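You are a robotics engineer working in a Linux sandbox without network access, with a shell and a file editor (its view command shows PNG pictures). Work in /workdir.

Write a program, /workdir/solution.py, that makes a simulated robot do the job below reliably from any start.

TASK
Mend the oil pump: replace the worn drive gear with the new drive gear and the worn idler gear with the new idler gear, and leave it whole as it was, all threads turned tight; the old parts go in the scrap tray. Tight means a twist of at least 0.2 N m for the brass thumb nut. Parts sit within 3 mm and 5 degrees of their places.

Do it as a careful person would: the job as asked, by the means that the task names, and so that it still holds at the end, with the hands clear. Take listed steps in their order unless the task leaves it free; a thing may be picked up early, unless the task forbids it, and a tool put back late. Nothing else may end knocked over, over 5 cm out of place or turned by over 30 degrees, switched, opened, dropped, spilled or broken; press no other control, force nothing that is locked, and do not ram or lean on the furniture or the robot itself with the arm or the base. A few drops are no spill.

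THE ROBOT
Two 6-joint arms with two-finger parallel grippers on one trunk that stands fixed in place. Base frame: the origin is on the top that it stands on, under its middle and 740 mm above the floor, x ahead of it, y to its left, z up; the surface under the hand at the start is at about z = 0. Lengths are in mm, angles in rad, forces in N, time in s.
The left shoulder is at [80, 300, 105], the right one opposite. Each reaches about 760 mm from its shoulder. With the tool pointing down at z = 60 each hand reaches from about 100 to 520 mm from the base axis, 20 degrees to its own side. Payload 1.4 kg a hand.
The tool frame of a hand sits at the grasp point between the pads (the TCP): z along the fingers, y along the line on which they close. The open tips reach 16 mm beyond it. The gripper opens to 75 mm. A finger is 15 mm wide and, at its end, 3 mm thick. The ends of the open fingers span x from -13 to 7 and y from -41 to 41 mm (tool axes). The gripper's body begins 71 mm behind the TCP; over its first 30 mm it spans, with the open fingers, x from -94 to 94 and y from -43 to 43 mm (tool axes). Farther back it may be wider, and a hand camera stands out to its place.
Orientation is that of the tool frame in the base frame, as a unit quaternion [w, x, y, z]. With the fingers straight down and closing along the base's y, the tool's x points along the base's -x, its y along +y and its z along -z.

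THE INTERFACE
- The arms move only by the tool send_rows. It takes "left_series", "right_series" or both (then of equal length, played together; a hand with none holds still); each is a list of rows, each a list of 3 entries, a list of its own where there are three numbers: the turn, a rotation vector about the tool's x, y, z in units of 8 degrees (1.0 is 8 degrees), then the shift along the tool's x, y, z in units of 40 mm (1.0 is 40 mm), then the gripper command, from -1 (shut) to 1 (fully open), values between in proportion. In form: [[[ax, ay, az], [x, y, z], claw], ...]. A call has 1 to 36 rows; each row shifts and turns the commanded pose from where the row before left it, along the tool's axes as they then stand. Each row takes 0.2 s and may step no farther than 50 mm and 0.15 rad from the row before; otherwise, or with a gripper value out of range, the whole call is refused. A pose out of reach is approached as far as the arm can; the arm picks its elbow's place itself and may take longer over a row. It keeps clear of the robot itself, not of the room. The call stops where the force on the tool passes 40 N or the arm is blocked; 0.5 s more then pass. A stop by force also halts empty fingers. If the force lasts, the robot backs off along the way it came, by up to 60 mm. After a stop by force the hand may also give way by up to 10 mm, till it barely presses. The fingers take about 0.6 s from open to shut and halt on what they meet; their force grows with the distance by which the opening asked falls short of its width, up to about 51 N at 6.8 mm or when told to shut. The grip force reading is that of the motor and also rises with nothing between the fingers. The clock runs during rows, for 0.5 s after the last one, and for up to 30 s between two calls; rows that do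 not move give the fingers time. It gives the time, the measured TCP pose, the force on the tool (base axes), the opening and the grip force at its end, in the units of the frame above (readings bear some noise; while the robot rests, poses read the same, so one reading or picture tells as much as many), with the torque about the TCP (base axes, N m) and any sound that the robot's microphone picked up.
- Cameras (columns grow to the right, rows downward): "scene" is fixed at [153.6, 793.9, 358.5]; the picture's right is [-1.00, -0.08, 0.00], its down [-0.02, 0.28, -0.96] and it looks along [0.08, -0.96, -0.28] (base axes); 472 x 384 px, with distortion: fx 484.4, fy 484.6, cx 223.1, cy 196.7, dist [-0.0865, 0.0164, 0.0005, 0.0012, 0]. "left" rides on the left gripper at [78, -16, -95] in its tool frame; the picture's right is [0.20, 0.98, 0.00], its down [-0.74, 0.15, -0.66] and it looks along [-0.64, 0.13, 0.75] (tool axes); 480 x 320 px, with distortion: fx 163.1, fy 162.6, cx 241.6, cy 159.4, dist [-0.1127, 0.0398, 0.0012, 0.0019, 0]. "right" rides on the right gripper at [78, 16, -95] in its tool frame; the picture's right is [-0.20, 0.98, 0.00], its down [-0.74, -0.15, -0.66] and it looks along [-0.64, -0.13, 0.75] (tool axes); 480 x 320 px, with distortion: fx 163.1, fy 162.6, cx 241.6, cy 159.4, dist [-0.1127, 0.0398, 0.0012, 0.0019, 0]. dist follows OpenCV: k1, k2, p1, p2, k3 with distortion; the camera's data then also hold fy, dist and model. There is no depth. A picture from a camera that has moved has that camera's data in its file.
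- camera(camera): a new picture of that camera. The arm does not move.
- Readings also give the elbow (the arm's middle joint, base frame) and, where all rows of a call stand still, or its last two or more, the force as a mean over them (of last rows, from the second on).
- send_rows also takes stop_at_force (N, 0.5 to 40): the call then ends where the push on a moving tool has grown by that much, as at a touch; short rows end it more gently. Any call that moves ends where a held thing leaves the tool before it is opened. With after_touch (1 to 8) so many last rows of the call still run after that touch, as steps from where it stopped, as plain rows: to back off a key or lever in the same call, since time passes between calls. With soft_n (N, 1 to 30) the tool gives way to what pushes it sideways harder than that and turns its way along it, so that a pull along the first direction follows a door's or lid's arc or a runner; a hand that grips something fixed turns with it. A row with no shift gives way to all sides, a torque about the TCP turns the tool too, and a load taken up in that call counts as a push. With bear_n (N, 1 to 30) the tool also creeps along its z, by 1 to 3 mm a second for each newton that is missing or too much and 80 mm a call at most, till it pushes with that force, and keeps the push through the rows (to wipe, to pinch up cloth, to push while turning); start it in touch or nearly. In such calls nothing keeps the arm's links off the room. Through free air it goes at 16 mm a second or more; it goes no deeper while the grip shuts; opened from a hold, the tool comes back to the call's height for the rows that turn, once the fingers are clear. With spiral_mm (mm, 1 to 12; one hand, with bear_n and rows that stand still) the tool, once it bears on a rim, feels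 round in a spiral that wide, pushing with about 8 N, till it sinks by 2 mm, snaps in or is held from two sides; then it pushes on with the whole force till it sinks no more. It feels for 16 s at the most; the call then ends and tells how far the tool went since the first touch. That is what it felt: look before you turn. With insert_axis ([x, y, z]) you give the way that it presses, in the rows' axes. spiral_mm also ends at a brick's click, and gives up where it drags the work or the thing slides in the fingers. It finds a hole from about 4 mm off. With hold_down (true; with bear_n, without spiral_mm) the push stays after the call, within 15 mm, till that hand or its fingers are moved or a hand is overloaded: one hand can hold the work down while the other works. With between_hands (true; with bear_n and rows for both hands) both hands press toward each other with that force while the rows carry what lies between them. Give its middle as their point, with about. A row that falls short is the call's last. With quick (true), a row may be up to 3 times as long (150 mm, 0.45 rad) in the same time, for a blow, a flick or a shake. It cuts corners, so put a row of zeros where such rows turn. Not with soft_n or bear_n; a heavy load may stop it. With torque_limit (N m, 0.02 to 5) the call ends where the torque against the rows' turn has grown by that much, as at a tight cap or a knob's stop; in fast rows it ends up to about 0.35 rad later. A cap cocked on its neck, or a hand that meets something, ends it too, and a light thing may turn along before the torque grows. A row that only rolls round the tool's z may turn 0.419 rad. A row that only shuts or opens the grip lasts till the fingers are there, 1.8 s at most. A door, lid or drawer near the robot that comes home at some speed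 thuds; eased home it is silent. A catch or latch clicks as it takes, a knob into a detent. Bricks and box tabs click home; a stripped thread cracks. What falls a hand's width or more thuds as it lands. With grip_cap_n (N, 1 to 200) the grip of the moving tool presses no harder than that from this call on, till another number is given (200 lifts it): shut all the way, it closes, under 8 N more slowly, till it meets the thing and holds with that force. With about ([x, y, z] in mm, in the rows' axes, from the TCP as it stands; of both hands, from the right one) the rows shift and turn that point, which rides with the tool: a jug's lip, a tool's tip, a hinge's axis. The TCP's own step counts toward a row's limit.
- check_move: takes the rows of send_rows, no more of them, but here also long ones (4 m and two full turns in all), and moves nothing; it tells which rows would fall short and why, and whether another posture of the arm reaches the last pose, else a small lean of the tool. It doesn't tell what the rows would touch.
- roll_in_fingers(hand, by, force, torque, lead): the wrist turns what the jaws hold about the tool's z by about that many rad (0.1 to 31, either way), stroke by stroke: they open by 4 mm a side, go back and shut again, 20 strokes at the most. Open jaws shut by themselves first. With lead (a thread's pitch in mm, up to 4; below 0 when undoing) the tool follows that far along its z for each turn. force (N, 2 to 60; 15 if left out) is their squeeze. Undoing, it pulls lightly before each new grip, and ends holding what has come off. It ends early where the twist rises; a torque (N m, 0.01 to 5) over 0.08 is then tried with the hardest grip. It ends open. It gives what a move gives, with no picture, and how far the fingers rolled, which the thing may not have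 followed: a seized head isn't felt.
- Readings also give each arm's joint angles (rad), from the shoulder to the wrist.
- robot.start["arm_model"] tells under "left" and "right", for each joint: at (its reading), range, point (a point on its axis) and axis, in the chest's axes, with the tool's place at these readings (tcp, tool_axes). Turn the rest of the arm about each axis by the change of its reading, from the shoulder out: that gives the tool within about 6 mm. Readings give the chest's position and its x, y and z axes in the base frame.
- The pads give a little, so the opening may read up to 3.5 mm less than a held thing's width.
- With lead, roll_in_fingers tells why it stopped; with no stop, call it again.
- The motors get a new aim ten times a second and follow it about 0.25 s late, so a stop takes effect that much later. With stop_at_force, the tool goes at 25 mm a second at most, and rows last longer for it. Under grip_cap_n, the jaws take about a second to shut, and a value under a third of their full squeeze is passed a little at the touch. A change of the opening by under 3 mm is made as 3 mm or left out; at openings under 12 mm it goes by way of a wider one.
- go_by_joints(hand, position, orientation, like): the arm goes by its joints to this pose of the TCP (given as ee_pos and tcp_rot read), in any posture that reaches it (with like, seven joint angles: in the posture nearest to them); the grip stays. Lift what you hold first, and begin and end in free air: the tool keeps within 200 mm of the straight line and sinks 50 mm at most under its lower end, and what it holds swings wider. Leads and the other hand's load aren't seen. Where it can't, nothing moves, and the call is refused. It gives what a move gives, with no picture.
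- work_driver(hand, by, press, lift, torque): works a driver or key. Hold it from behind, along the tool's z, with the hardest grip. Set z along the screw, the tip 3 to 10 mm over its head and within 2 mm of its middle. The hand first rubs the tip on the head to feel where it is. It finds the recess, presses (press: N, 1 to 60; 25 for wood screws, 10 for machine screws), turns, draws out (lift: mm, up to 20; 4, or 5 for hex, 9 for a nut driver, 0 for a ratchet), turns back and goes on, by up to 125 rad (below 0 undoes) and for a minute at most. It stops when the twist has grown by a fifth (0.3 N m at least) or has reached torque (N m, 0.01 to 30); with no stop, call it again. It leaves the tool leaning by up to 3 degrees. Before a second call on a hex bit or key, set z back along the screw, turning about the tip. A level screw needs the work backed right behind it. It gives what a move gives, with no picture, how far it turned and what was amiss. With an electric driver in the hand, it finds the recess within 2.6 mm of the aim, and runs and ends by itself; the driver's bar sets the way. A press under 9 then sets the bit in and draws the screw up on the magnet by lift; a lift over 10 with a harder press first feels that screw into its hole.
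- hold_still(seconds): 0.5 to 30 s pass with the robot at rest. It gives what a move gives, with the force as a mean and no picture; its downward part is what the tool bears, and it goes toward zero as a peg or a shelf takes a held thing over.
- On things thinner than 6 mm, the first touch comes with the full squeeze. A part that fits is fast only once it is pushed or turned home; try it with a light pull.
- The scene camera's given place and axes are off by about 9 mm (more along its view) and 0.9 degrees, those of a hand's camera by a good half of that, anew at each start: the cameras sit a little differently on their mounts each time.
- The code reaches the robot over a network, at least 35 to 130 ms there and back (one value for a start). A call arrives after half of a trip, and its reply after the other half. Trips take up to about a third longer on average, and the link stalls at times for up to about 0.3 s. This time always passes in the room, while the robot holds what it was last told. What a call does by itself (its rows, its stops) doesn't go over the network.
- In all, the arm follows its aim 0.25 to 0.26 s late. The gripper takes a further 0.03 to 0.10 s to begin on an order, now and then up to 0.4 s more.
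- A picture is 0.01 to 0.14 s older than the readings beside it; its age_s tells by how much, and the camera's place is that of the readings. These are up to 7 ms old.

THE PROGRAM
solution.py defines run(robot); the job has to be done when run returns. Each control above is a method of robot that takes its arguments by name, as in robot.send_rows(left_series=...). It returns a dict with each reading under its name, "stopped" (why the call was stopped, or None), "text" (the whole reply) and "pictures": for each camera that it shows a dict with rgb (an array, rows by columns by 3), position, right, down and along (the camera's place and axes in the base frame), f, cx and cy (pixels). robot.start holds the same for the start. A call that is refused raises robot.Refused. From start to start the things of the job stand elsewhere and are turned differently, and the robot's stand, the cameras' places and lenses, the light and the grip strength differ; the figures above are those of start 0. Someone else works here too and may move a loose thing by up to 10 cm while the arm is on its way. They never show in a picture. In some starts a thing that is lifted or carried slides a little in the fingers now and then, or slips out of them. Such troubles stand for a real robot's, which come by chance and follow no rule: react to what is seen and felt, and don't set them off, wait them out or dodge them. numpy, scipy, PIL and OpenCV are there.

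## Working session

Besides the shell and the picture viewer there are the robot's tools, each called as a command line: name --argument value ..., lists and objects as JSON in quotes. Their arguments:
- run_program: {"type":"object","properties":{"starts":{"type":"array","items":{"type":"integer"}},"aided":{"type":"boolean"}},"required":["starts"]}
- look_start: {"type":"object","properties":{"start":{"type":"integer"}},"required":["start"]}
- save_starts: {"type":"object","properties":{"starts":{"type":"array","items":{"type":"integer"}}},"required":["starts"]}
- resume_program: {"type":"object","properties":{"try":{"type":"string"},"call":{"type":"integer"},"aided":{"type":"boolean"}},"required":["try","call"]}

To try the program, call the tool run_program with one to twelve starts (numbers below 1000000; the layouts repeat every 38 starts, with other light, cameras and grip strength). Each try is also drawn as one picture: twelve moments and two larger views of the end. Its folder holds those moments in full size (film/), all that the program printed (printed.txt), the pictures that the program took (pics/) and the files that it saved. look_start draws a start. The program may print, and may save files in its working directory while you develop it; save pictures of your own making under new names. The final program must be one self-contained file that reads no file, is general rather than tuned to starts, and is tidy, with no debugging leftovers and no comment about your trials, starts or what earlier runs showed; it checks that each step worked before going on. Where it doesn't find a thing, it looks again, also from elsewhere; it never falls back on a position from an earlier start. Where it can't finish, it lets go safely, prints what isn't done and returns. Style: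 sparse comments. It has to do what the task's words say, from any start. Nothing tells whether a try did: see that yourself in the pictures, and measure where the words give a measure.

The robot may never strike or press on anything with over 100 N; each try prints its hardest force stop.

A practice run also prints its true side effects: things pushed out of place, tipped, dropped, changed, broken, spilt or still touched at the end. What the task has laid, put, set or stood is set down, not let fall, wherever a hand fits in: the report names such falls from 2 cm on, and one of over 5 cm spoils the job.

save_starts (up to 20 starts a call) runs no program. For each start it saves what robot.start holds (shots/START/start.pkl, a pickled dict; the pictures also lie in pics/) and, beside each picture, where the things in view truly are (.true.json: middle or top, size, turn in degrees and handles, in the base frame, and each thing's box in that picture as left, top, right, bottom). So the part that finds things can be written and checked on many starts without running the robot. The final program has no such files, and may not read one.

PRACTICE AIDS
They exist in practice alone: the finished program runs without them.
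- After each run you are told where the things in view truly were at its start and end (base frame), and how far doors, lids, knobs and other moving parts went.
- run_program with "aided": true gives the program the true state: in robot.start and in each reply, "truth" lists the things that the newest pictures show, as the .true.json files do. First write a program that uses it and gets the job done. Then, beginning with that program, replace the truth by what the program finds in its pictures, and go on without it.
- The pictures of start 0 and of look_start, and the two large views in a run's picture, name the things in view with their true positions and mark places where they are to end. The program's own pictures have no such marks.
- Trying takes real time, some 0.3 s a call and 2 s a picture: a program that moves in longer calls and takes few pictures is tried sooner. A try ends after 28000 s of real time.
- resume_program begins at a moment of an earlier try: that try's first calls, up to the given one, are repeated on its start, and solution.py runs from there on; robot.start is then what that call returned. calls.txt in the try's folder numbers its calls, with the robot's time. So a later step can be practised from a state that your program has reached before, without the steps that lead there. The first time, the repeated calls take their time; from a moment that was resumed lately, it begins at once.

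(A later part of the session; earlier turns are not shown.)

View /workdir/runs/076_start43/film.png

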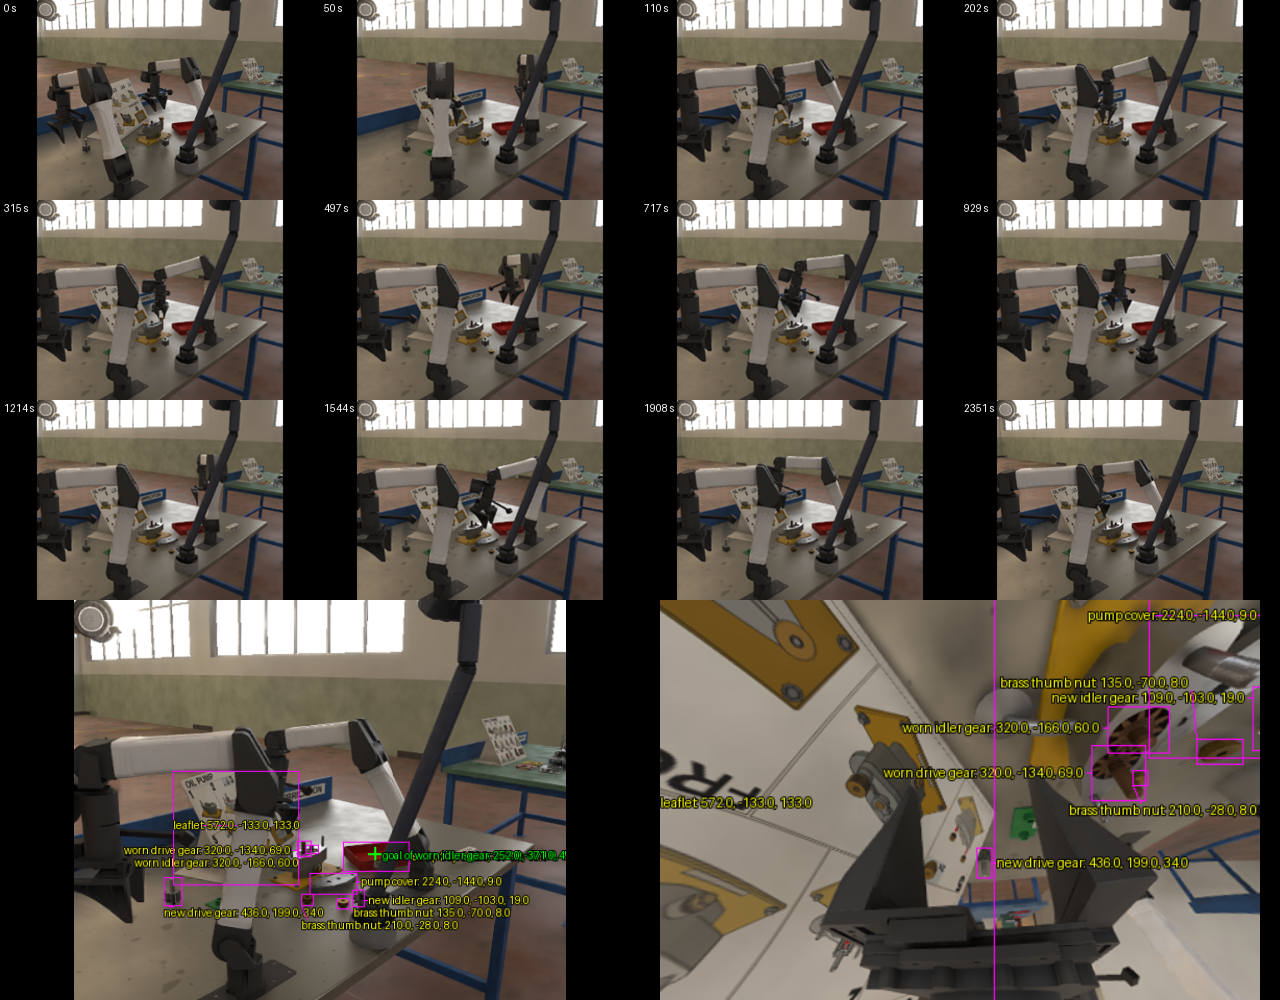

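```bash
cd /workdir && grep -v "^ *$" runs/076_start43/log.txt | grep -n "DROP\|FOUND\|PRINT\|STEP\|judge" | cut -c1-190 | head -60; cat exp/dbg.py | head -120
```

```text
1:[0 0] STEP find the pump, the tray and the new gears
5:[55 115]   judge #21 new drive gear [ 372. -128.    8.] 1 0.4s spare -0.25 [-0.02  0.04  0.14] [ 381. -147.   27.] tilt 1 [-0.41 -0.23 -0.23 -0.15]
6:[55 115]   judge #21 new idler gear [ 372. -128.    8.] 1 0.4s spare -0.23 [0.03 0.01 0.16] [ 381. -147.   27.] tilt 1 [-0.41 -0.23 -0.23 -0.15]
7:[55 115]   judge #21 new drive gear [ 372. -128.    8.] 12 9.6s spare -0.57 [0.2  0.3  0.13] [ 356. -124.   31.] tilt 95 [-0.15 -0.16 -0.2  -0.17]
8:[55 115]   judge #21 new idler gear [ 372. -128.    8.] 12 9.6s spare -0.65 [0.27 0.24 0.02] [ 356. -124.   31.] tilt 95 [-0.15 -0.16 -0.2  -0.17]
9:[64 146]   judge #24 new drive gear [ 208. -116.    0.] 1 0.4s spare 0.04 [0.38 0.33 0.35] [ 210. -114.   23.] tilt 0 [-0.4  -0.29  0.28 -0.13]
10:[64 146]   judge #24 new idler gear [ 208. -116.    0.] 1 0.4s spare 0.24 [0.51 0.39 0.46] [ 210. -114.   23.] tilt 0 [-0.4  -0.29  0.28 -0.13]
11:[74 169]   judge #27 new drive gear [436. 196.   0.] 1 0.4s spare 0.35 [0.6  0.58 0.49] [443. 193.  18.] tilt 0 [ 0.96 -0.08  0.17  0.09]
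13:[74 169] STEP unscrew a thumb nut
40:[132 294] STEP unscrew a thumb nut
67:[189 409] STEP take the cover off
75:[203 433] DROP [ 281.1 -499.2   72.8   -0.3    1.3  -97.4]
76:[203 433] PRINT Trying to take the cover off: the cover slipped out
77:[226 482]   judge #50 cover [ 300. -480.    0.] 1 1.8s spare 0.29 [0.57 0.65 0.66] [ 295. -489.    9.] tilt 2 [2.72 0.   2.72 0.  ]
78:[226 482]  FOUND [('cover', array([ 295., -489.,    9.]), 2, 'NoneType', 'T[299.0, -482.0] z0.0 y-139.0 t0')]
79:[226 482] STEP put the cover on
83:[226 482] PRINT Trying to put the cover on: cannot reach the cover
84:[249 533]   judge #57 cover [ 292. -484.    0.] 1 1.7s spare 0.28 [0.59 0.63 0.65] [ 295. -489.    9.] tilt 2 [2.64 0.   2.64 0.  ]
85:[249 533]  FOUND [('cover', array([ 295., -489.,    9.]), 2, 'NoneType', 'T[299.0, -482.0] z0.0 y-139.0 t0')]
92:[267 558] DROP [ 323.1 -150.2  147.9   -1.9   -1.8   -0.7]
93:[267 558] PRINT Trying to put the cover on: the cover slipped out
100:[296 613]   judge #70 cover [ 316. -160.   69.] 1 1.7s spare -0.51 [0.26 0.29 0.24] [ 322. -153.   68.] tilt 0 [1.39 1.45 1.39 1.45]
101:[296 613]   judge #70 cover [ 316. -160.   69.] 3 13.4s spare -0.08 [0.58 0.62 0.57] [ 322. -153.   59.] tilt 180 [1.93 1.77 1.93 1.77]
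102:[296 613]   judge #70 cover [ 316. -160.   69.] 2 10.0s spare -0.38 [0.44 0.54 0.29] [ 324. -154.   60.] tilt 170 [1.97 1.87 1.97 1.87]
106:[305 653]   judge #73 cover [ 320. -144.   69.] 1 2.2s spare -0.47 [0.28 0.15 0.33] [ 322. -157.   67.] tilt 0 [1.38 1.08 1.38 1.08]
107:[305 653]   judge #73 cover [ 320. -144.   69.] 3 9.3s spare -0.14 [0.68 0.16 0.8 ] [ 322. -156.   52.] tilt 179 [1.47 1.46 1.47 1.46]
108:[305 653]   judge #73 cover [ 320. -144.   69.] 2 8.3s spare -0.41 [0.24 0.41 0.49] [ 323. -158.   64.] tilt 165 [1.3  0.99 1.3  0.99]
112:[314 690]   judge #76 cover [ 308. -160.   69.] 1 1.9s spare -0.42 [0.25 0.33 0.27] [ 321. -153.   69.] tilt 1 [1.7  1.18 1.7  1.18]
113:[314 690]   judge #76 cover [ 308. -160.   69.] 3 10.3s spare -0.15 [0.57 0.43 0.58] [ 321. -153.   60.] tilt 179 [1.94 1.61 1.94 1.61]
114:[314 690]   judge #76 cover [ 308. -160.   69.] 2 9.9s spare -0.40 [0.41 0.45 0.39] [ 324. -153.   62.] tilt 165 [1.77 1.62 1.77 1.62]
118:[323 728]   judge #79 cover [ 320. -156.   69.] 1 1.7s spare -0.43 [0.2  0.55 0.15] [ 324. -159.   48.] tilt 4 [1.1 0.6 1.1 0.6]
119:[323 728]   judge #79 cover [ 320. -156.   69.] 3 10.7s spare -0.07 [0.63 0.71 0.52] [ 321. -154.   60.] tilt 179 [1.58 1.32 1.58 1.32]
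120:[323 728]   judge #79 cover [ 320. -156.   69.] 2 9.9s spare -0.44 [0.36 0.32 0.4 ] [ 322. -153.   68.] tilt 166 [1.16 0.77 1.16 0.77]
124:[332 765]   judge #82 cover [ 316. -172.   69.] 1 1.6s spare -0.53 [0.19 0.17 0.23] [ 325. -176.   69.] tilt 2 [0.32 0.37 0.32 0.37]
125:[332 765]   judge #82 cover [ 316. -172.   69.] 3 11.3s spare -0.32 [0.38 0.28 0.03] [ 317. -175.  100.] tilt 37 [1.06 0.29 1.06 0.29]
126:[332 765]   judge #82 cover [ 316. -172.   69.] 2 10.8s spare -0.18 [0.16 0.19 0.44] [ 320. -178.   55.] tilt 141 [0.31 0.   0.31 0.  ]
127:[341 808]   judge #85 cover [ 432. -304.    0.] 1 1.8s spare 0.31 [0.57 0.64 0.71] [ 426. -305.    9.] tilt 0 [2.92 0.   2.92 0.  ]
128:[341 808]  FOUND [('cover', array([ 426., -305.,    9.]), 0, 'NoneType', 'T[425.0, -300.0] z0.0 y-176.0 t0')]
144:[373 854] STEP take the cover off
152:[389 875] DROP [290.  -87.8 146.1  -1.4  -1.9 -10.6]
153:[389 875] PRINT Trying to take the cover off: the cover slipped out
160:[418 929]   judge #105 cover [ 316. -156.   69.] 1 1.8s spare -0.46 [0.25 0.27 0.33] [ 321. -159.   69.] tilt 2 [1.29 1.2  1.29 1.2 ]
161:[418 929]   judge #105 cover [ 316. -156.   69.] 3 12.0s spare -0.11 [0.58 0.52 0.56] [ 321. -153.   60.] tilt 180 [1.83 1.54 1.83 1.54]
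162:[418 929]   judge #105 cover [ 316. -156.   69.] 2 19.2s spare -0.38 [0.53 0.34 0.37] [ 323. -158.   65.] tilt 163 [1.64 1.35 1.64 1.35]
166:[427 969]   judge #108 cover [ 312. -160.   69.] 1 1.7s spare -0.46 [0.2  0.33 0.26] [ 322. -154.   69.] tilt 1 [1.47 1.   1.47 1.  ]
167:[427 969]   judge #108 cover [ 312. -160.   69.] 3 15.4s spare -0.10 [0.61 0.56 0.55] [ 321. -154.   60.] tilt 180 [1.71 1.5  1.71 1.5 ]
168:[427 969]   judge #108 cover [ 312. -160.   69.] 2 11.3s spare -0.36 [0.48 0.42 0.43] [ 324. -154.   61.] tilt 168 [1.69 1.34 1.69 1.34]
172:[436 1010]   judge #111 cover [ 312. -144.   69.] 1 1.6s spare -0.48 [0.29 0.13 0.24] [ 315. -151.   61.] tilt 1 [1.3  1.09 1.3  1.09]
173:[436 1010]   judge #111 cover [ 312. -144.   69.] 3 12.0s spare -0.15 [0.6  0.41 0.58] [ 322. -154.   60.] tilt 180 [1.95 1.75 1.95 1.75]
174:[436 1010]   judge #111 cover [ 312. -144.   69.] 2 10.0s spare -0.34 [0.49 0.4  0.51] [ 323. -158.   64.] tilt 170 [1.93 1.83 1.93 1.83]
175:[447 1066]   judge #114 cover [116. -92.   0.] 1 1.8s spare -0.28 [0.12 0.16 0.2 ] [149. -64.  11.] tilt 1 [2.99 0.   2.99 0.  ]
176:[447 1066]   judge #114 cover [116. -92.   0.] 3 13.6s spare -0.26 [0.12 0.19 0.16] [122. -84.  22.] tilt 24 [2.99 0.   2.99 0.  ]
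177:[447 1066]   judge #114 cover [116. -92.   0.] 2 14.4s spare -0.34 [0.22 0.09 0.1 ] [128. -85.  32.] tilt 159 [0.88 0.   0.88 0.  ]
181:[456 1104]   judge #117 cover [ 320. -148.   69.] 1 2.1s spare -0.52 [0.38 0.17 0.3 ] [ 324. -162.   43.] tilt 1 [0.54 0.57 0.54 0.57]
182:[456 1104]   judge #117 cover [ 320. -148.   69.] 3 12.0s spare -0.13 [0.65 0.53 0.53] [ 321. -154.   60.] tilt 180 [1.57 1.46 1.57 1.46]
183:[456 1104]   judge #117 cover [ 320. -148.   69.] 2 9.5s spare -0.40 [0.45 0.46 0.29] [ 325. -154.   60.] tilt 164 [1.35 1.33 1.35 1.33]
187:[465 1145]   judge #120 cover [ 280. -104.    8.] 1 1.9s spare -0.13 [0.33 0.36 0.3 ] [ 294. -140.   20.] tilt 2 [1.28 0.   1.28 0.  ]
188:[465 1145]   judge #120 cover [ 280. -104.    8.] 3 10.1s spare -0.24 [0.42 0.12 0.37] [ 262. -135.   25.] tilt 43 [2.76 2.72 2.76 2.72]
189:[465 1145]   judge #120 cover [ 280. -104.    8.] 2 8.6s spare -0.39 [0.35 0.17 0.39] [ 262. -123.   37.] tilt 139 [2.06 1.89 2.06 1.89]
193:[474 1182]   judge #123 cover [ 288. -156.   69.] 1 2.0s spare -0.35 [0.21 0.16 0.08] [ 294. -168.   79.] tilt 2 [0.67 0.31 0.67 0.31]
"""Development only: logs the job's inner steps."""
import sol,harness,time,os,sys
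from sol import *
from harness import *
def R(): return harness.REC
OUT=[]
_oi=Picture.__init__
def _pi(s,raw,pose=None): _oi(s,raw,pose);s.rgb=np.asarray(raw['rgb'])
Picture.__init__=_pi
Arm.force=property(lambda a:np.array(a.reply[a.side+'_force']))
def log(*a):
    r=R();t=r.last['time_s'] if r.last else 0
    s=f'[{r.n} {t:.0f}] '+' '.join(str(x) for x in a)
    open('log.txt','a').write(s+'\n')
def P(pose): return np.r_[pose[:3,3],np.degrees(pose[:2,2]),np.degrees(yaw_of(pose))].round(1)
def truth(thing):
    key={'nut':'nut','cover':'cover','tray':'tray'}.get(thing.kind,thing.name)
    L=[t for t in getattr(R(),'raw_truth',[]) if key in t['name'] and 'centre' in t]
    if not L: return ''
    t=min(L,key=lambda t:norm(np.array(t['centre'][:2])-thing.pose[:2,3]))
    return f"T{t['centre'][:2]} z{t['foot_top_z'][0]} y{t['yaw']} t{t['tilt']}"
def wrap_m(cls,name,after=None,before=None):
    o=getattr(cls,name)
    def f(*a,**k):
        if before: before(*a,**k)
        t=time.time();r=o(*a,**k)
        if after: after(r,time.time()-t,*a,**k)
        return r
    setattr(cls,name,f)
STATE={}
def keep(r,t,arm):
    j=STATE.get('job');rec=R()
    import cv2
    rec.keep(STATE.get('step',''),r,q=r.q,side=arm.side,width=r.width,tool=r.tool,
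             things=[(x.name,x.kind,x.pose,x.lost,type(x.anchor).__name__) for x in j.things],pump=j.survey.pose if j.survey else None)
    rec.shots[-1]['truth']=None
wrap_m(Arm,'look',keep)
LIKES=[]
ol=sol.likeness
def lk(p,v): r=ol(p,v);LIKES.append(r);return r
sol.likeness=lk
def L():
    s=' '.join(f'{x:.2f}' for x in LIKES[-4:]);LIKES.clear();return s
N=lambda:f'#{len(R().shots)-1}'
o_s=Survey.sight
def sg(s,shot,*a,**k):
    b=shot.refresh().tool.copy();r=o_s(s,shot,*a,**k)
    if STATE['job'].survey: log('  pump',N(),f'{r:.2f}',(gap(b,shot.tool)*DEG).round(1))
    return r
Survey.sight=sg
o_h=Finding.sight
def hs(j,arm,thing,doubt):
    b=thing.pose;LIKES.clear()
    try: return o_h(j,arm,thing,doubt)
    finally:
        if thing.anchor is not j.survey: log('  sight',N(),thing.name,L(),P(thing.pose),'d',(thing.pose-b)[:3,3].round(1),truth(thing))
Finding.sight=hs
o_hh=Finding.sight_held
def hh(j,shot):
    arm=shot.arm;t=j.held_by(arm);b=t.local;LIKES.clear();o_hh(j,shot);log('  held',N(),L(),t.local[:3,3].round(1),'d',(gap(b,t.local)*DEG).round(1),'at',P(t.pose),'w',arm.width,truth(t))
Finding.sight_held=hh
o_r=sol.recognise
def rg(thing,place,shots,others,tilts,*a):
    t=time.time();r=o_r(thing,place,shots,others,tilts,*a);STATE['rec']=(place,len(tilts),f'{time.time()-t:.1f}s');return r
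sol.recognise=rg
o_j=sol.judge
def jg(thing,poses,shots,others):
    LIKES.clear();r=o_j(thing,poses,shots,others)
    log('  judge',N(),thing.name,*STATE['rec'],f'spare {r[0]:.2f}',np.round(LIKES,2),apply(r[2],thing.middle).round(0),'tilt',round(np.degrees(tilt_of(r[2]))),r[3].ravel());return r
sol.judge=jg
wrap_m(Finding,'find',lambda r,t,j,*w:log(' FOUND',[(x.name,x.place.round(0),round(np.degrees(tilt_of(x.pose))),type(x.anchor).__name__,truth(x)) for x in w]))
wrap_m(Finding,'search_pump',lambda r,t,j,thing,*a:log(' search_pump',N(),thing.name,'lost' if thing.lost else P(thing.local),f'{max(LIKES or [0]):.2f}',truth(thing)),lambda *a:LIKES.clear())
wrap_m(Job,'sort_gears',lambda r,t,j:log(' sort',r,[g.signs.ravel() for g in j.new]))
wrap_m(Handling,'choose',lambda r,t,j,thing,*a:log(' choose',thing.name,r and (r.arm.side,round(r.turn,2),r.lean,round(r.hold.width),r.rise,r.roll,r.skew),f'{t:.1f}s'))
wrap_m(Handling,'put',before=lambda j,arm,pose,*a:log(' put',arm.side,pose is not None and (P(pose),round(np.degrees(tilt_of(pose))))))
wrap_m(Handling,'let_go',before=lambda j,arm,*a:log(' let go',P(j.held_by(arm).pose),arm.force))
wrap_m(Handling,'close_on',lambda r,t,j,thing,g:log(' closed',thing.name,g.arm.width,(apply(inv(g.arm.pose)@thing.pose,g.hold.height*UP)-PINCH).round(1)))
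wrap_m(Job,'strokes',lambda r,t,j,arm,nut:log('  strokes',arm.side,np.round(r,1)))
wrap_m(Job,'comes_off',lambda r,t,j,arm:log('  pull',r,arm.pose[2,3].round(1),arm.force))
def pressed(r,t,arm,poses,*a,**k):
    j=STATE['job'];h=j.held_by(arm)
    if h and h.seat is not None and norm(j.over_seat(h)[:2,3])<20: log('   press',P(j.over_seat(h)),arm.force)
wrap_m(Arm,'press',pressed)
def sent(r,t,arm,*a,**k):
    if not r: log('   STOP',arm.side,P(arm.pose),arm.force,arm.reply[arm.side+'_torque'],extra(arm.reply)[-230:])
    elif 'heard' in arm.reply['text'] or 'sound' in arm.reply['text']: log('   SOUND',extra(arm.reply)[-200:])
wrap_m(Arm,'send',sent)
wrap_m(Job,'tighten',lambda r,t,j,arm,nut,*a:log('  tighten',r,[e[3][arm.side+'_torque'][2] for e in R().log[-10:] if e[1]=='send_rows']))
wrap_m(Job,'regrip',before=lambda j,arm,nut,*a:log('   stroke end',arm.twist,arm.force,'grip',arm.reply[arm.side+'_grip_force'],arm.width,'z',nut.local[2,3].round(1),truth(nut)))
o_fe=sol.fit_edges
def fe(pose,views,*a,**k):
    r=o_fe(pose,views,*a,**k)
    if sys._getframe(1).f_code.co_name=='check_down': log('  inspect',f'{r.support:.2f}',r.count,(gap(pose,r.pose)*DEG).round(1))
    return r
sol.fit_edges=fe
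def begin(j,title,step,thing):
    STATE['job']=j;STATE['step']=title;log('STEP',title)
    k=STATE['k']=STATE.get('k',-1)+1
    pickle.dump((R().n,j),open(f'ck_{k}.pkl','wb'))
wrap_m(Job,'attempt',before=begin)
def pr(*a):
    print(*a);log('PRINT',*a)
    if sys.exc_info()[0] and not issubclass(sys.exc_info()[0],Trouble): print(traceback.format_exc()[-900:])
sol.print=pr
def go(rec,run=None,first=0,last=99,ck=None):
    j=rec.restore(run,first if ck is None else ck) if run else Job(rec)
    STATE['job']=j;STATE['k']=first-1
    steps=j.steps()[first:last+1];j.steps=lambda:steps
    Job.__getstate__=lambda s:{k:v for k,v in s.__dict__.items() if k!='steps'}
    t=time.process_time();j.work();print('sim',rec.last['time_s'],'calls',rec.n,'pics',len(rec.shots),'cpu',round(time.process_time()-t))
```

```bash
cd /workdir && for s in 39 40 44; do echo "== $s"; grep -v "^ *$" runs/076_start$s/log.txt | grep "DROP\|FOUND\|PRINT\|STEP\| put \|STOP\|choose cover (" | cut -c1-170 | tail -22; ls runs/076_start$s | tr '\n' ' '; done; ls -la cases | head; ls shots | wc -l; df -h /workdir | tail -1
```

```text
== 39
[123 256] STEP unscrew a thumb nut
[172 360]  put right (array([132.,   4.,   0.,  -0.,   0., -54.]), 0)
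[180 372] STEP take the cover off
[180 372]  choose cover ('right', 0.0, 0.0, 54, 0, 0, 0) 0.7s
[191 387]  put right (array([ 396. , -276. ,    0. ,    0. ,    0. , -111.8]), 0)
[194 394] DROP [ 381.5 -225.1   86.5   -2.1   -0.5  -86.8]
[194 394] PRINT Trying to take the cover off: the cover slipped out
[217 440]  FOUND [('cover', array([ 367., -175.,   14.]), 11, 'NoneType', 'T[368.0, -180.0] z-1.0 y-151.0 t11')]
[217 440] STEP put the cover on
[217 440] PRINT Trying to put the cover on: cannot reach the cover
[240 490]  FOUND [('cover', array([ 367., -175.,   14.]), 11, 'NoneType', 'T[368.0, -180.0] z-1.0 y-151.0 t11')]
[240 490] PRINT Trying to put the cover on: cannot reach the cover
[263 540]  FOUND [('cover', array([ 367., -175.,   14.]), 11, 'NoneType', 'T[368.0, -180.0] z-1.0 y-151.0 t11')]
[263 540] PRINT Trying to put the cover on: cannot reach the cover
[286 591]  FOUND [('cover', array([ 367., -175.,   14.]), 11, 'NoneType', 'T[368.0, -180.0] z-1.0 y-151.0 t11')]
[286 591] PRINT Trying to put the cover on: cannot reach the cover
[309 641]  FOUND [('cover', array([ 367., -175.,   14.]), 11, 'NoneType', 'T[368.0, -180.0] z-1.0 y-151.0 t11')]
[309 641] PRINT Trying to put the cover on: cannot reach the cover
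[332 692]  FOUND [('cover', array([ 367., -174.,   14.]), 11, 'NoneType', 'T[368.0, -180.0] z-1.0 y-151.0 t11')]
[332 692] PRINT Trying to put the cover on: cannot reach the cover
[355 743]  FOUND [('cover', array([ 367., -174.,   14.]), 11, 'NoneType', 'T[368.0, -180.0] z-1.0 y-151.0 t11')]
[355 743] PRINT Trying to put the cover on: cannot reach the cover
calls.txt ck_0.pkl ck_1.pkl ck_2.pkl ck_3.pkl ck_4.pkl film.png log.txt printed.txt solution.py == 40
[870 1679] DROP [ 324.4 -334.3   64.7   -1.5    0.2 -148.9]
[870 1679] PRINT Trying to take the cover off: the cover slipped out
[893 1730]  FOUND [('cover', array([ 300., -320.,   37.]), 2, 'NoneType', 'T[290.0, -336.0] z30.0 y116.0 t0')]
[893 1730] STEP put the cover on
[893 1730]  choose cover ('right', 0.0, 0.0, 54, 0, 0, 0) 0.0s
[907 1757] DROP [ 179.3 -137.8  143.7   -0.9   -2.1    1.9]
[907 1757] PRINT Trying to put the cover on: the cover slipped out
[974 2010]  FOUND [('cover', array([ 305., -210.,    8.]), 179, 'NoneType', 'T[295.0, -228.0] z0.0 y-107.0 t180')]
[974 2010]  choose cover ('right', 0.0, -0.3, 54, 0, 0, 0) 0.6s
[977 2034] PRINT Trying to put the cover on: the cover is the other way round
[979 2038]  choose cover ('right', 0.0, 0.3, 54, 0, 0, 0) 0.5s
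[992 2059]  put right (array([ 144. , -452. ,   18.2,    0. ,    0. ,  -98.3]), 180)
[1020 2124]  FOUND [('cover', array([ 141., -452.,    6.]), 179, 'NoneType', 'T[125.0, -463.0] z0.0 y168.0 t180')]
[1027 2124] PRINT Trying to put the cover on: cannot reach the cover
[1050 2199]  FOUND [('cover', array([ 141., -452.,    6.]), 178, 'NoneType', 'T[125.0, -463.0] z0.0 y168.0 t180')]
[1066 2199] PRINT Trying to put the cover on: cannot reach the cover
[1089 2274]  FOUND [('cover', array([ 141., -452.,    6.]), 178, 'NoneType', 'T[125.0, -463.0] z0.0 y168.0 t180')]
[1108 2274] PRINT Trying to put the cover on: cannot reach the cover
[1131 2350]  FOUND [('cover', array([ 141., -452.,    6.]), 179, 'NoneType', 'T[125.0, -463.0] z0.0 y168.0 t180')]
[1151 2350] PRINT Trying to put the cover on: cannot reach the cover
[1174 2427]  FOUND [('cover', array([ 142., -452.,    6.]), 179, 'NoneType', 'T[125.0, -463.0] z0.0 y168.0 t180')]
[1194 2427] PRINT Trying to put the cover on: cannot reach the cover
calls.txt ck_0.pkl ck_1.pkl ck_10.pkl ck_2.pkl ck_3.pkl ck_4.pkl ck_5.pkl ck_6.pkl ck_7.pkl ck_8.pkl ck_9.pkl film.png log.txt printed.txt solution.py == 44
[736 1785]  put left (array([ 128. ,   76. ,    0. ,    0. ,    0. , -137.2]), 0)
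[749 1805]  choose cover ('right', 3.14, 0.0, 54, 0, 0, 0) 0.0s
[783 1862] STEP take the cover off
[783 1862]  choose cover ('right', 0.0, 0.0, 54, 0, 0, 0) 0.1s
[794 1880]  put right (array([208. , -28. ,   0. ,  -0. ,  -0. ,  23.1]), 0)
[797 1884] DROP [280.7 -92.3 145.   -1.2  -1.2   8.9]
[797 1884] PRINT Trying to take the cover off: the cover slipped out
[853 2071]  FOUND [('cover', array([ 230., -136.,    8.]), 179, 'NoneType', 'T[237.0, -135.0] z0.0 y-104.0 t180')]
[853 2071] STEP put the cover on
[853 2071] PRINT Trying to put the cover on: cannot reach the cover
[876 2133]  FOUND [('cover', array([ 230., -136.,    8.]), 179, 'NoneType', 'T[237.0, -135.0] z0.0 y-104.0 t180')]
[876 2133] PRINT Trying to put the cover on: cannot reach the cover
[899 2194]  FOUND [('cover', array([ 230., -137.,    7.]), 179, 'NoneType', 'T[237.0, -135.0] z0.0 y-104.0 t180')]
[899 2194] PRINT Trying to put the cover on: cannot reach the cover
[922 2255]  FOUND [('cover', array([ 231., -137.,    7.]), 179, 'NoneType', 'T[237.0, -135.0] z0.0 y-104.0 t180')]
[922 2255] PRINT Trying to put the cover on: cannot reach the cover
[945 2315]  FOUND [('cover', array([ 230., -137.,    8.]), 179, 'NoneType', 'T[237.0, -135.0] z0.0 y-104.0 t180')]
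[945 2315] PRINT Trying to put the cover on: cannot reach the cover
[969 2382]  FOUND [('cover', array([ 230., -136.,    8.]), 179, 'NoneType', 'T[237.0, -135.0] z0.0 y-104.0 t180')]
[969 2382] PRINT Trying to put the cover on: cannot reach the cover
[993 2449]  FOUND [('cover', array([ 230., -136.,    8.]), 179, 'NoneType', 'T[237.0, -135.0] z0.0 y-104.0 t180')]
[993 2449] PRINT Trying to put the cover on: cannot reach the cover
calls.txt ck_0.pkl ck_1.pkl ck_2.pkl ck_3.pkl ck_4.pkl ck_5.pkl ck_6.pkl film.png log.txt printed.txt solution.py total 296076
drwxr-xr-x  2 agent agent   12288 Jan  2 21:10 .
drwxr-xr-x 16 agent agent    4096 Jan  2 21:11 ..
-rw-r--r--  1 agent agent 1387287 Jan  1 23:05 035_start12_24.pkl
-rw-r--r--  1 agent agent 1387287 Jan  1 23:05 037_start11_21.pkl
-rw-r--r--  1 agent agent 1387287 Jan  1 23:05 037_start11_27.pkl
-rw-r--r--  1 agent agent 1387287 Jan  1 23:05 037_start11_30.pkl
-rw-r--r--  1 agent agent 1387287 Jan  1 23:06 037_start11_33.pkl
-rw-r--r--  1 agent agent 1387287 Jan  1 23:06 037_start11_48.pkl
-rw-r--r--  1 agent agent 1387287 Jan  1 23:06 037_start11_51.pkl
55
/dev/vda        252G   14G   68G  18% /
```

```bash
cd /workdir && cat src/c_shapes.py | sed -n 1,188p; cat exp/harness.py
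```

```text
# ---------------------------------------------------------------- shapes

def disc(radius, x=0.0, y=0.0):
    a = np.linspace(0, 2 * np.pi, 48, endpoint=False)
    return np.c_[x + radius * np.cos(a), y + radius * np.sin(a)]


def box(x0, x1, y0, y1):
    return np.array([[x0, y0], [x1, y0], [x1, y1], [x0, y1]], float)


def hull(*outlines):
    return cv2.convexHull(np.vstack(outlines).astype(np.float32))[:, 0].astype(float)


def rim(outline, z, kind=ANY, spacing=2.0):
    closed = np.vstack([outline, outline[:1]])
    return Edges.line(np.c_[closed, np.full(len(closed), z)], None, kind, spacing)


class Shape:
    """Upright prisms (outline, foot, top, kind of its outline or None), further rims, and holes (outline, floor)."""

    GRID = 0.25

    def __init__(self, prisms, rims=(), holes=(), spacing=1.5):
        self.prisms, self.rims = prisms, list(rims)
        self.ends = [(rim(outline, z, kind, spacing), outward) for outline, foot, top, kind in prisms
                     if kind is not None for z, outward in ((top, 1), (foot, -1))]
        self.solids = [(rim(hull(outline), 0, spacing=6), foot, top) for outline, foot, top, _ in prisms]
        self.hollows = [(rim(outline, 0, spacing=6), floor) for outline, floor in holes]
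        self.cloud = np.vstack([side.points + z * UP for side, *ends in self.solids for z in ends])
        corners = np.vstack([p[0] for p in prisms])
        self.low = np.r_[corners.min(0) - 2, min(p[1] for p in prisms)]
        self.high = np.r_[corners.max(0) + 2, max(p[2] for p in prisms)]
        cells = tuple(np.ceil((self.high - self.low)[1::-1] / self.GRID).astype(int) + 1)
        self.foot, self.top = np.full(cells, 1e3, np.float32), np.full(cells, -1e3, np.float32)
        for outline, foot, top, _ in prisms:
            inside = self.raster(outline)
            self.foot[inside] = np.minimum(self.foot[inside], foot)
            self.top[inside] = np.maximum(self.top[inside], top)
        for outline, floor in holes:
            inside = self.raster(outline)
            self.top[inside] = np.minimum(self.top[inside], floor)
        kernel = cv2.getStructuringElement(cv2.MORPH_ELLIPSE, (5, 5))
        self.top, self.foot = cv2.erode(self.top, kernel) - 0.3, cv2.dilate(self.foot, kernel) - 0.01

    def raster(self, outline):
        mask = np.zeros(self.top.shape, np.uint8)
        cv2.fillPoly(mask, [np.round((outline - self.low[:2]) / self.GRID * 16).astype(np.int32)], 1, shift=4)
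        return mask > 0

    def holds(self, points):
        i = ((points[..., 0] - self.low[0]) / self.GRID + 0.5).clip(0, self.top.shape[1] - 1).astype(int)
        j = ((points[..., 1] - self.low[1]) / self.GRID + 0.5).clip(0, self.top.shape[0] - 1).astype(int)
        return (points[..., 2] < self.top[j, i]) & (points[..., 2] > self.foot[j, i])

    def distance(self, points):
        """About how far points are from the shape, below 0 inside it."""
        def beyond(side):
            return (points @ side.outward.T - (side.points * side.outward).sum(1)).max(1)

        least = np.inf
        for side, foot, top in self.solids:
            across, above = beyond(side), np.maximum(foot - points[:, 2], points[:, 2] - top)
            least = np.minimum(least, np.hypot(across.clip(0), above.clip(0)) + np.maximum(across, above).clip(None, 0))
        for side, floor in self.hollows:
            least = np.maximum(least, np.minimum(-beyond(side), points[:, 2] - floor))
        return least

    def edges(self, eye):
        """Rims, and the upright lines where flanks turn away from the eye."""
        parts = list(self.rims)
        for edges, outward in self.ends:
            flank = ((eye - edges.points) * edges.outward).sum(1) > 0
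            face = (eye[2] - edges.points[0, 2]) * outward > 0
            parts.append(edges[flank | face if edges.kind[0] == ANY else flank ^ face])
        for outline, foot, top, kind in self.prisms:
            if kind is None:
                continue
            sides = np.roll(outline, -1, 0) - outline
            normals = unit(sides[:, ::-1] * [1, -1])
            facing = ((eye[:2] - outline) * normals).sum(1) > 0
            convex = (np.roll(normals, 1, 0) * sides).sum(1) < 0
            for i in np.flatnonzero((facing != np.roll(facing, 1)) & convex):
                ends = [[*outline[i], foot + 0.7], [*outline[i], top - 0.7]]
                parts.append(Edges.line(ends, [*(normals[i] + normals[i - 1]), 0], kind, 1.5))
        return Edges.join(parts)


def clearance(balls, shapes):
    """The least distance from balls (centre, radius) to shapes (shape, pose), up to 40."""
    least = 40.0
    for shape, pose in shapes:
        local = apply(inv(pose), balls[:, :3])
        near = norm(np.maximum(shape.low - local, local - shape.high).clip(0), axis=1) - balls[:, 3] < least
        if near.any():
            least = min(least, (shape.distance(local[near]) - balls[near, 3]).min())
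    return least


def hidden(points, eye, shape, pose):
    """Which points a shape at that pose hides from the eye."""
    back = inv(pose)
    points, eye = apply(back, points), apply(back, eye)
    ray = eye - points
    ray[np.abs(ray) < 1e-6] = 1e-6
    a, b = (shape.low - points) / ray, (shape.high - points) / ray
    enter, leave = np.minimum(a, b).max(1).clip(0), np.maximum(a, b).min(1).clip(None, 1)
    result = np.zeros(len(points), bool)
    through = np.flatnonzero(leave > enter)
    if len(through):
        at = enter[through, None] + (leave - enter)[through, None] * np.linspace(0, 1, 70) ** 1.5
        result[through] = shape.holds(points[through, None] + at[..., None] * ray[through, None]).any(1)
    return result


class Finger:
    """The finger on the +y side of the tool, its pad at y = 0."""

    Z = np.array([14.7, 6.7, -1.3, -7.3, -16.3, -31.3, -43.3, -62.0, -75.0])
    OUTER = np.array([2.68, 4.18, 5.64, 6.48, 9.12, 15.54, 20.5, 27.0, 27.0])
    INNER = np.array([0.0, 0.17, 0.26, 0.69, 1.27, 2.21, 3.07, 4.0, 4.0])
    BACK = np.array([-4.0, -12.3, -19.3, -24.8, -33.2, -46.9, -58.5, -100.0, -100.0])
    FRONT = 6.2
    TIP = np.r_[np.c_[BACK, 0 * Z, Z][:4], [[FRONT, 0, Z[0]]]]
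    low, high = np.array([-100.0, -0.5, -75.0]), np.array([8.0, 29.0, 16.0])

    @classmethod
    def holds(cls, points):
        x, y, z = np.moveaxis(points, -1, 0)
        outer, inner, back = (np.interp(-z, -cls.Z, side) for side in (cls.OUTER, cls.INNER, cls.BACK))
        return (x < cls.FRONT + 1.5) & (x > back - 1.5) & (y > inner - 0.5) & (y < outer + 1.5)

    @classmethod
    def poses(cls, width):
        return [frame([0, side * width / 2, 0], np.diag([1.0, side, 1.0])) for side in (1, -1)]

    @classmethod
    def outline(cls, width, eye):
        """The edges of both fingers against the bench, in the tool's frame."""
        z, parts = cls.Z[:7], []
        for side, pose in zip((1, -1), cls.poses(width)):
            lines = [Edges.line(np.c_[cls.FRONT + 0 * z, cls.OUTER[:7], z], [0, 1, 0], DARK_IN, 1.5),
                     Edges.line([[cls.FRONT, 0.5, z[0]], [cls.FRONT, 2.2, z[0]]], UP, DARK_IN, 0.8)]
            if width / 2 - side * eye[1] > 12:
                lines.append(Edges.line(np.c_[cls.BACK[:7], cls.INNER[:7], z], [0, -1, 0], DARK_IN, 1.5))
            parts.append(Edges.join(lines).moved(pose))
        return Edges.join(parts)


@lru_cache
def hand_balls(width):
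    """Balls (centre, radius) that fill the hand, in the tool's frame."""
    parts = [beads([x, -24, -91], [x, 24, -91], 22, 22) for x in (-75, -55, -35, -15)]
    parts += [beads([-44, 0, -110], [-44, 0, -170], 35, 35), beads([-84, 0, -166], [-44, 0, -240], 45, 45),
              beads([0, 0, -140], [60, 0, -135], 14, 14), beads([90, -22, -110], [90, 22, -110], 20, 20)]
    for z in (14, 11, 8, 4.5, 1, -3, -7, -12, -18, -25, -33, -43, -55, -66):
        outer, inner, back = (np.interp(-z, -Finger.Z, side) for side in (Finger.OUTER, Finger.INNER, Finger.BACK))
        r = (outer - inner) / 2
        row = beads([Finger.FRONT - r, inner + r, z], [max(back, -94) + r, inner + r, z], 1.5 * r, 1.5 * r)
        parts += [carried(at, np.c_[row[:, :3], np.full(len(row), r)]) for at in Finger.poses(width)]
    return np.vstack(parts)


def visible(picture, edges, others):
    """Which of these edges show, with others (shape, pose) and the picture's own hand about."""
    shown = picture.shows(picture.project(edges.points))
    for shape, pose in list(others) + picture.hand:
        index = np.flatnonzero(shown)
        shown[index] = ~hidden(edges.points[index], picture.eye, shape, pose)
    return shown


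def view_of(picture, parts, others=()):
    """A view for fit_edges of parts (shape, pose in the fitted frame) among others (shape, pose)."""

    def edges(pose):
        placed = [(shape, pose @ inner) for shape, inner in parts]
        local = Edges.join([shape.edges(apply(inv(at), picture.eye)).moved(inner)
                            for (shape, at), (_, inner) in zip(placed, parts)])
        local = local[visible(picture, local.moved(pose), placed + list(others))]
        pixels = picture.project(apply(pose, local.points)).round() @ [1, 1000]
        return local[np.sort(np.unique(pixels, return_index=True)[1])]

    return picture, edges

"""Development only: records calls, keeps checkpoints."""
import pickle,glob,os,json,traceback,numpy as np
np.set_printoptions(precision=2,suppress=True,linewidth=200)
DEG=np.array([1,1,1,57.296,57.296,57.296])
REC=None
def _rec(): return REC
class Rec:
    def __init__(s,robot):
        global REC
        REC=s;s.robot=robot;s.start=robot.start;s.Refused=robot.Refused;s.n=0;s.log=[];s.shots=[];s.truth={};s.last=None
        s.seen(robot.start)
    def __reduce__(s): return (_rec,())
    def seen(s,r):
        t=r.get('truth')
        if t: s.raw_truth=t
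    def __getattr__(s,name):
        f=getattr(s.robot,name)
        def call(**k):
            r=f(**k);s.n+=1;s.seen(r)
            s.log.append((s.n,name,k,{a:b for a,b in r.items() if a!='pictures'}))
            if name!='camera' and 'time_s' in r: s.last=r
            return r
        return call
    def keep(s,tag,picture,**k):
        s.shots.append(dict(tag=tag,n=s.n,rgb=picture.rgb,pose=picture.pose.copy(),raw=dict(f=picture.focal[0],fy=picture.focal[1],cx=picture.centre[0],cy=picture.centre[1],dist=picture.dist),hand=list(picture.hand),truth=getattr(s,'raw_truth',None),**k))
    def checkpoint(s,name,state):
        pickle.dump((s.n,state),open(f'ck_{name}.pkl','wb'));print('CHECKPOINT',name,'call',s.n)
    def restore(s,run,name):
        s.n,state=pickle.load(open(glob.glob(f'/workdir/runs/{run}*/ck_{name}.pkl')[0],'rb'));return state
    def save(s): pickle.dump(dict(log=s.log,shots=s.shots),open('data.pkl','wb'))
def guarded(f):
    def run(robot):
        rec=Rec(robot)
        try: f(rec)
        except Exception: print(traceback.format_exc())
        finally: rec.save()
    return run
def show(tag,a,goal=None):
    from sol import gap
    r=a.reply;h=a.side
    print(f"[{REC.n} {r['time_s']}] {tag} {h[0]}",a.pose[:3,3],'' if goal is None else gap(goal,a.pose)*DEG,'F',r[h+'_force'],r[h+'_torque'],'w',r[h+'_width'],r[h+'_grip_force'],r['stopped'] or '')
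def extra(r):
    "the reply's text without the plain readings"
    return ' | '.join(l for l in r['text'].split('\n') if not l.startswith(('left_','right_','chest','time_s')))
def tr(*names):
    for t in REC.raw_truth:
        if any(n in t['name'] for n in names): print('      truth',t['name'],t.get('centre',t.get('top')),'yaw',t.get('yaw'),'tilt',t.get('tilt'),t.get('foot_top_z'))
```

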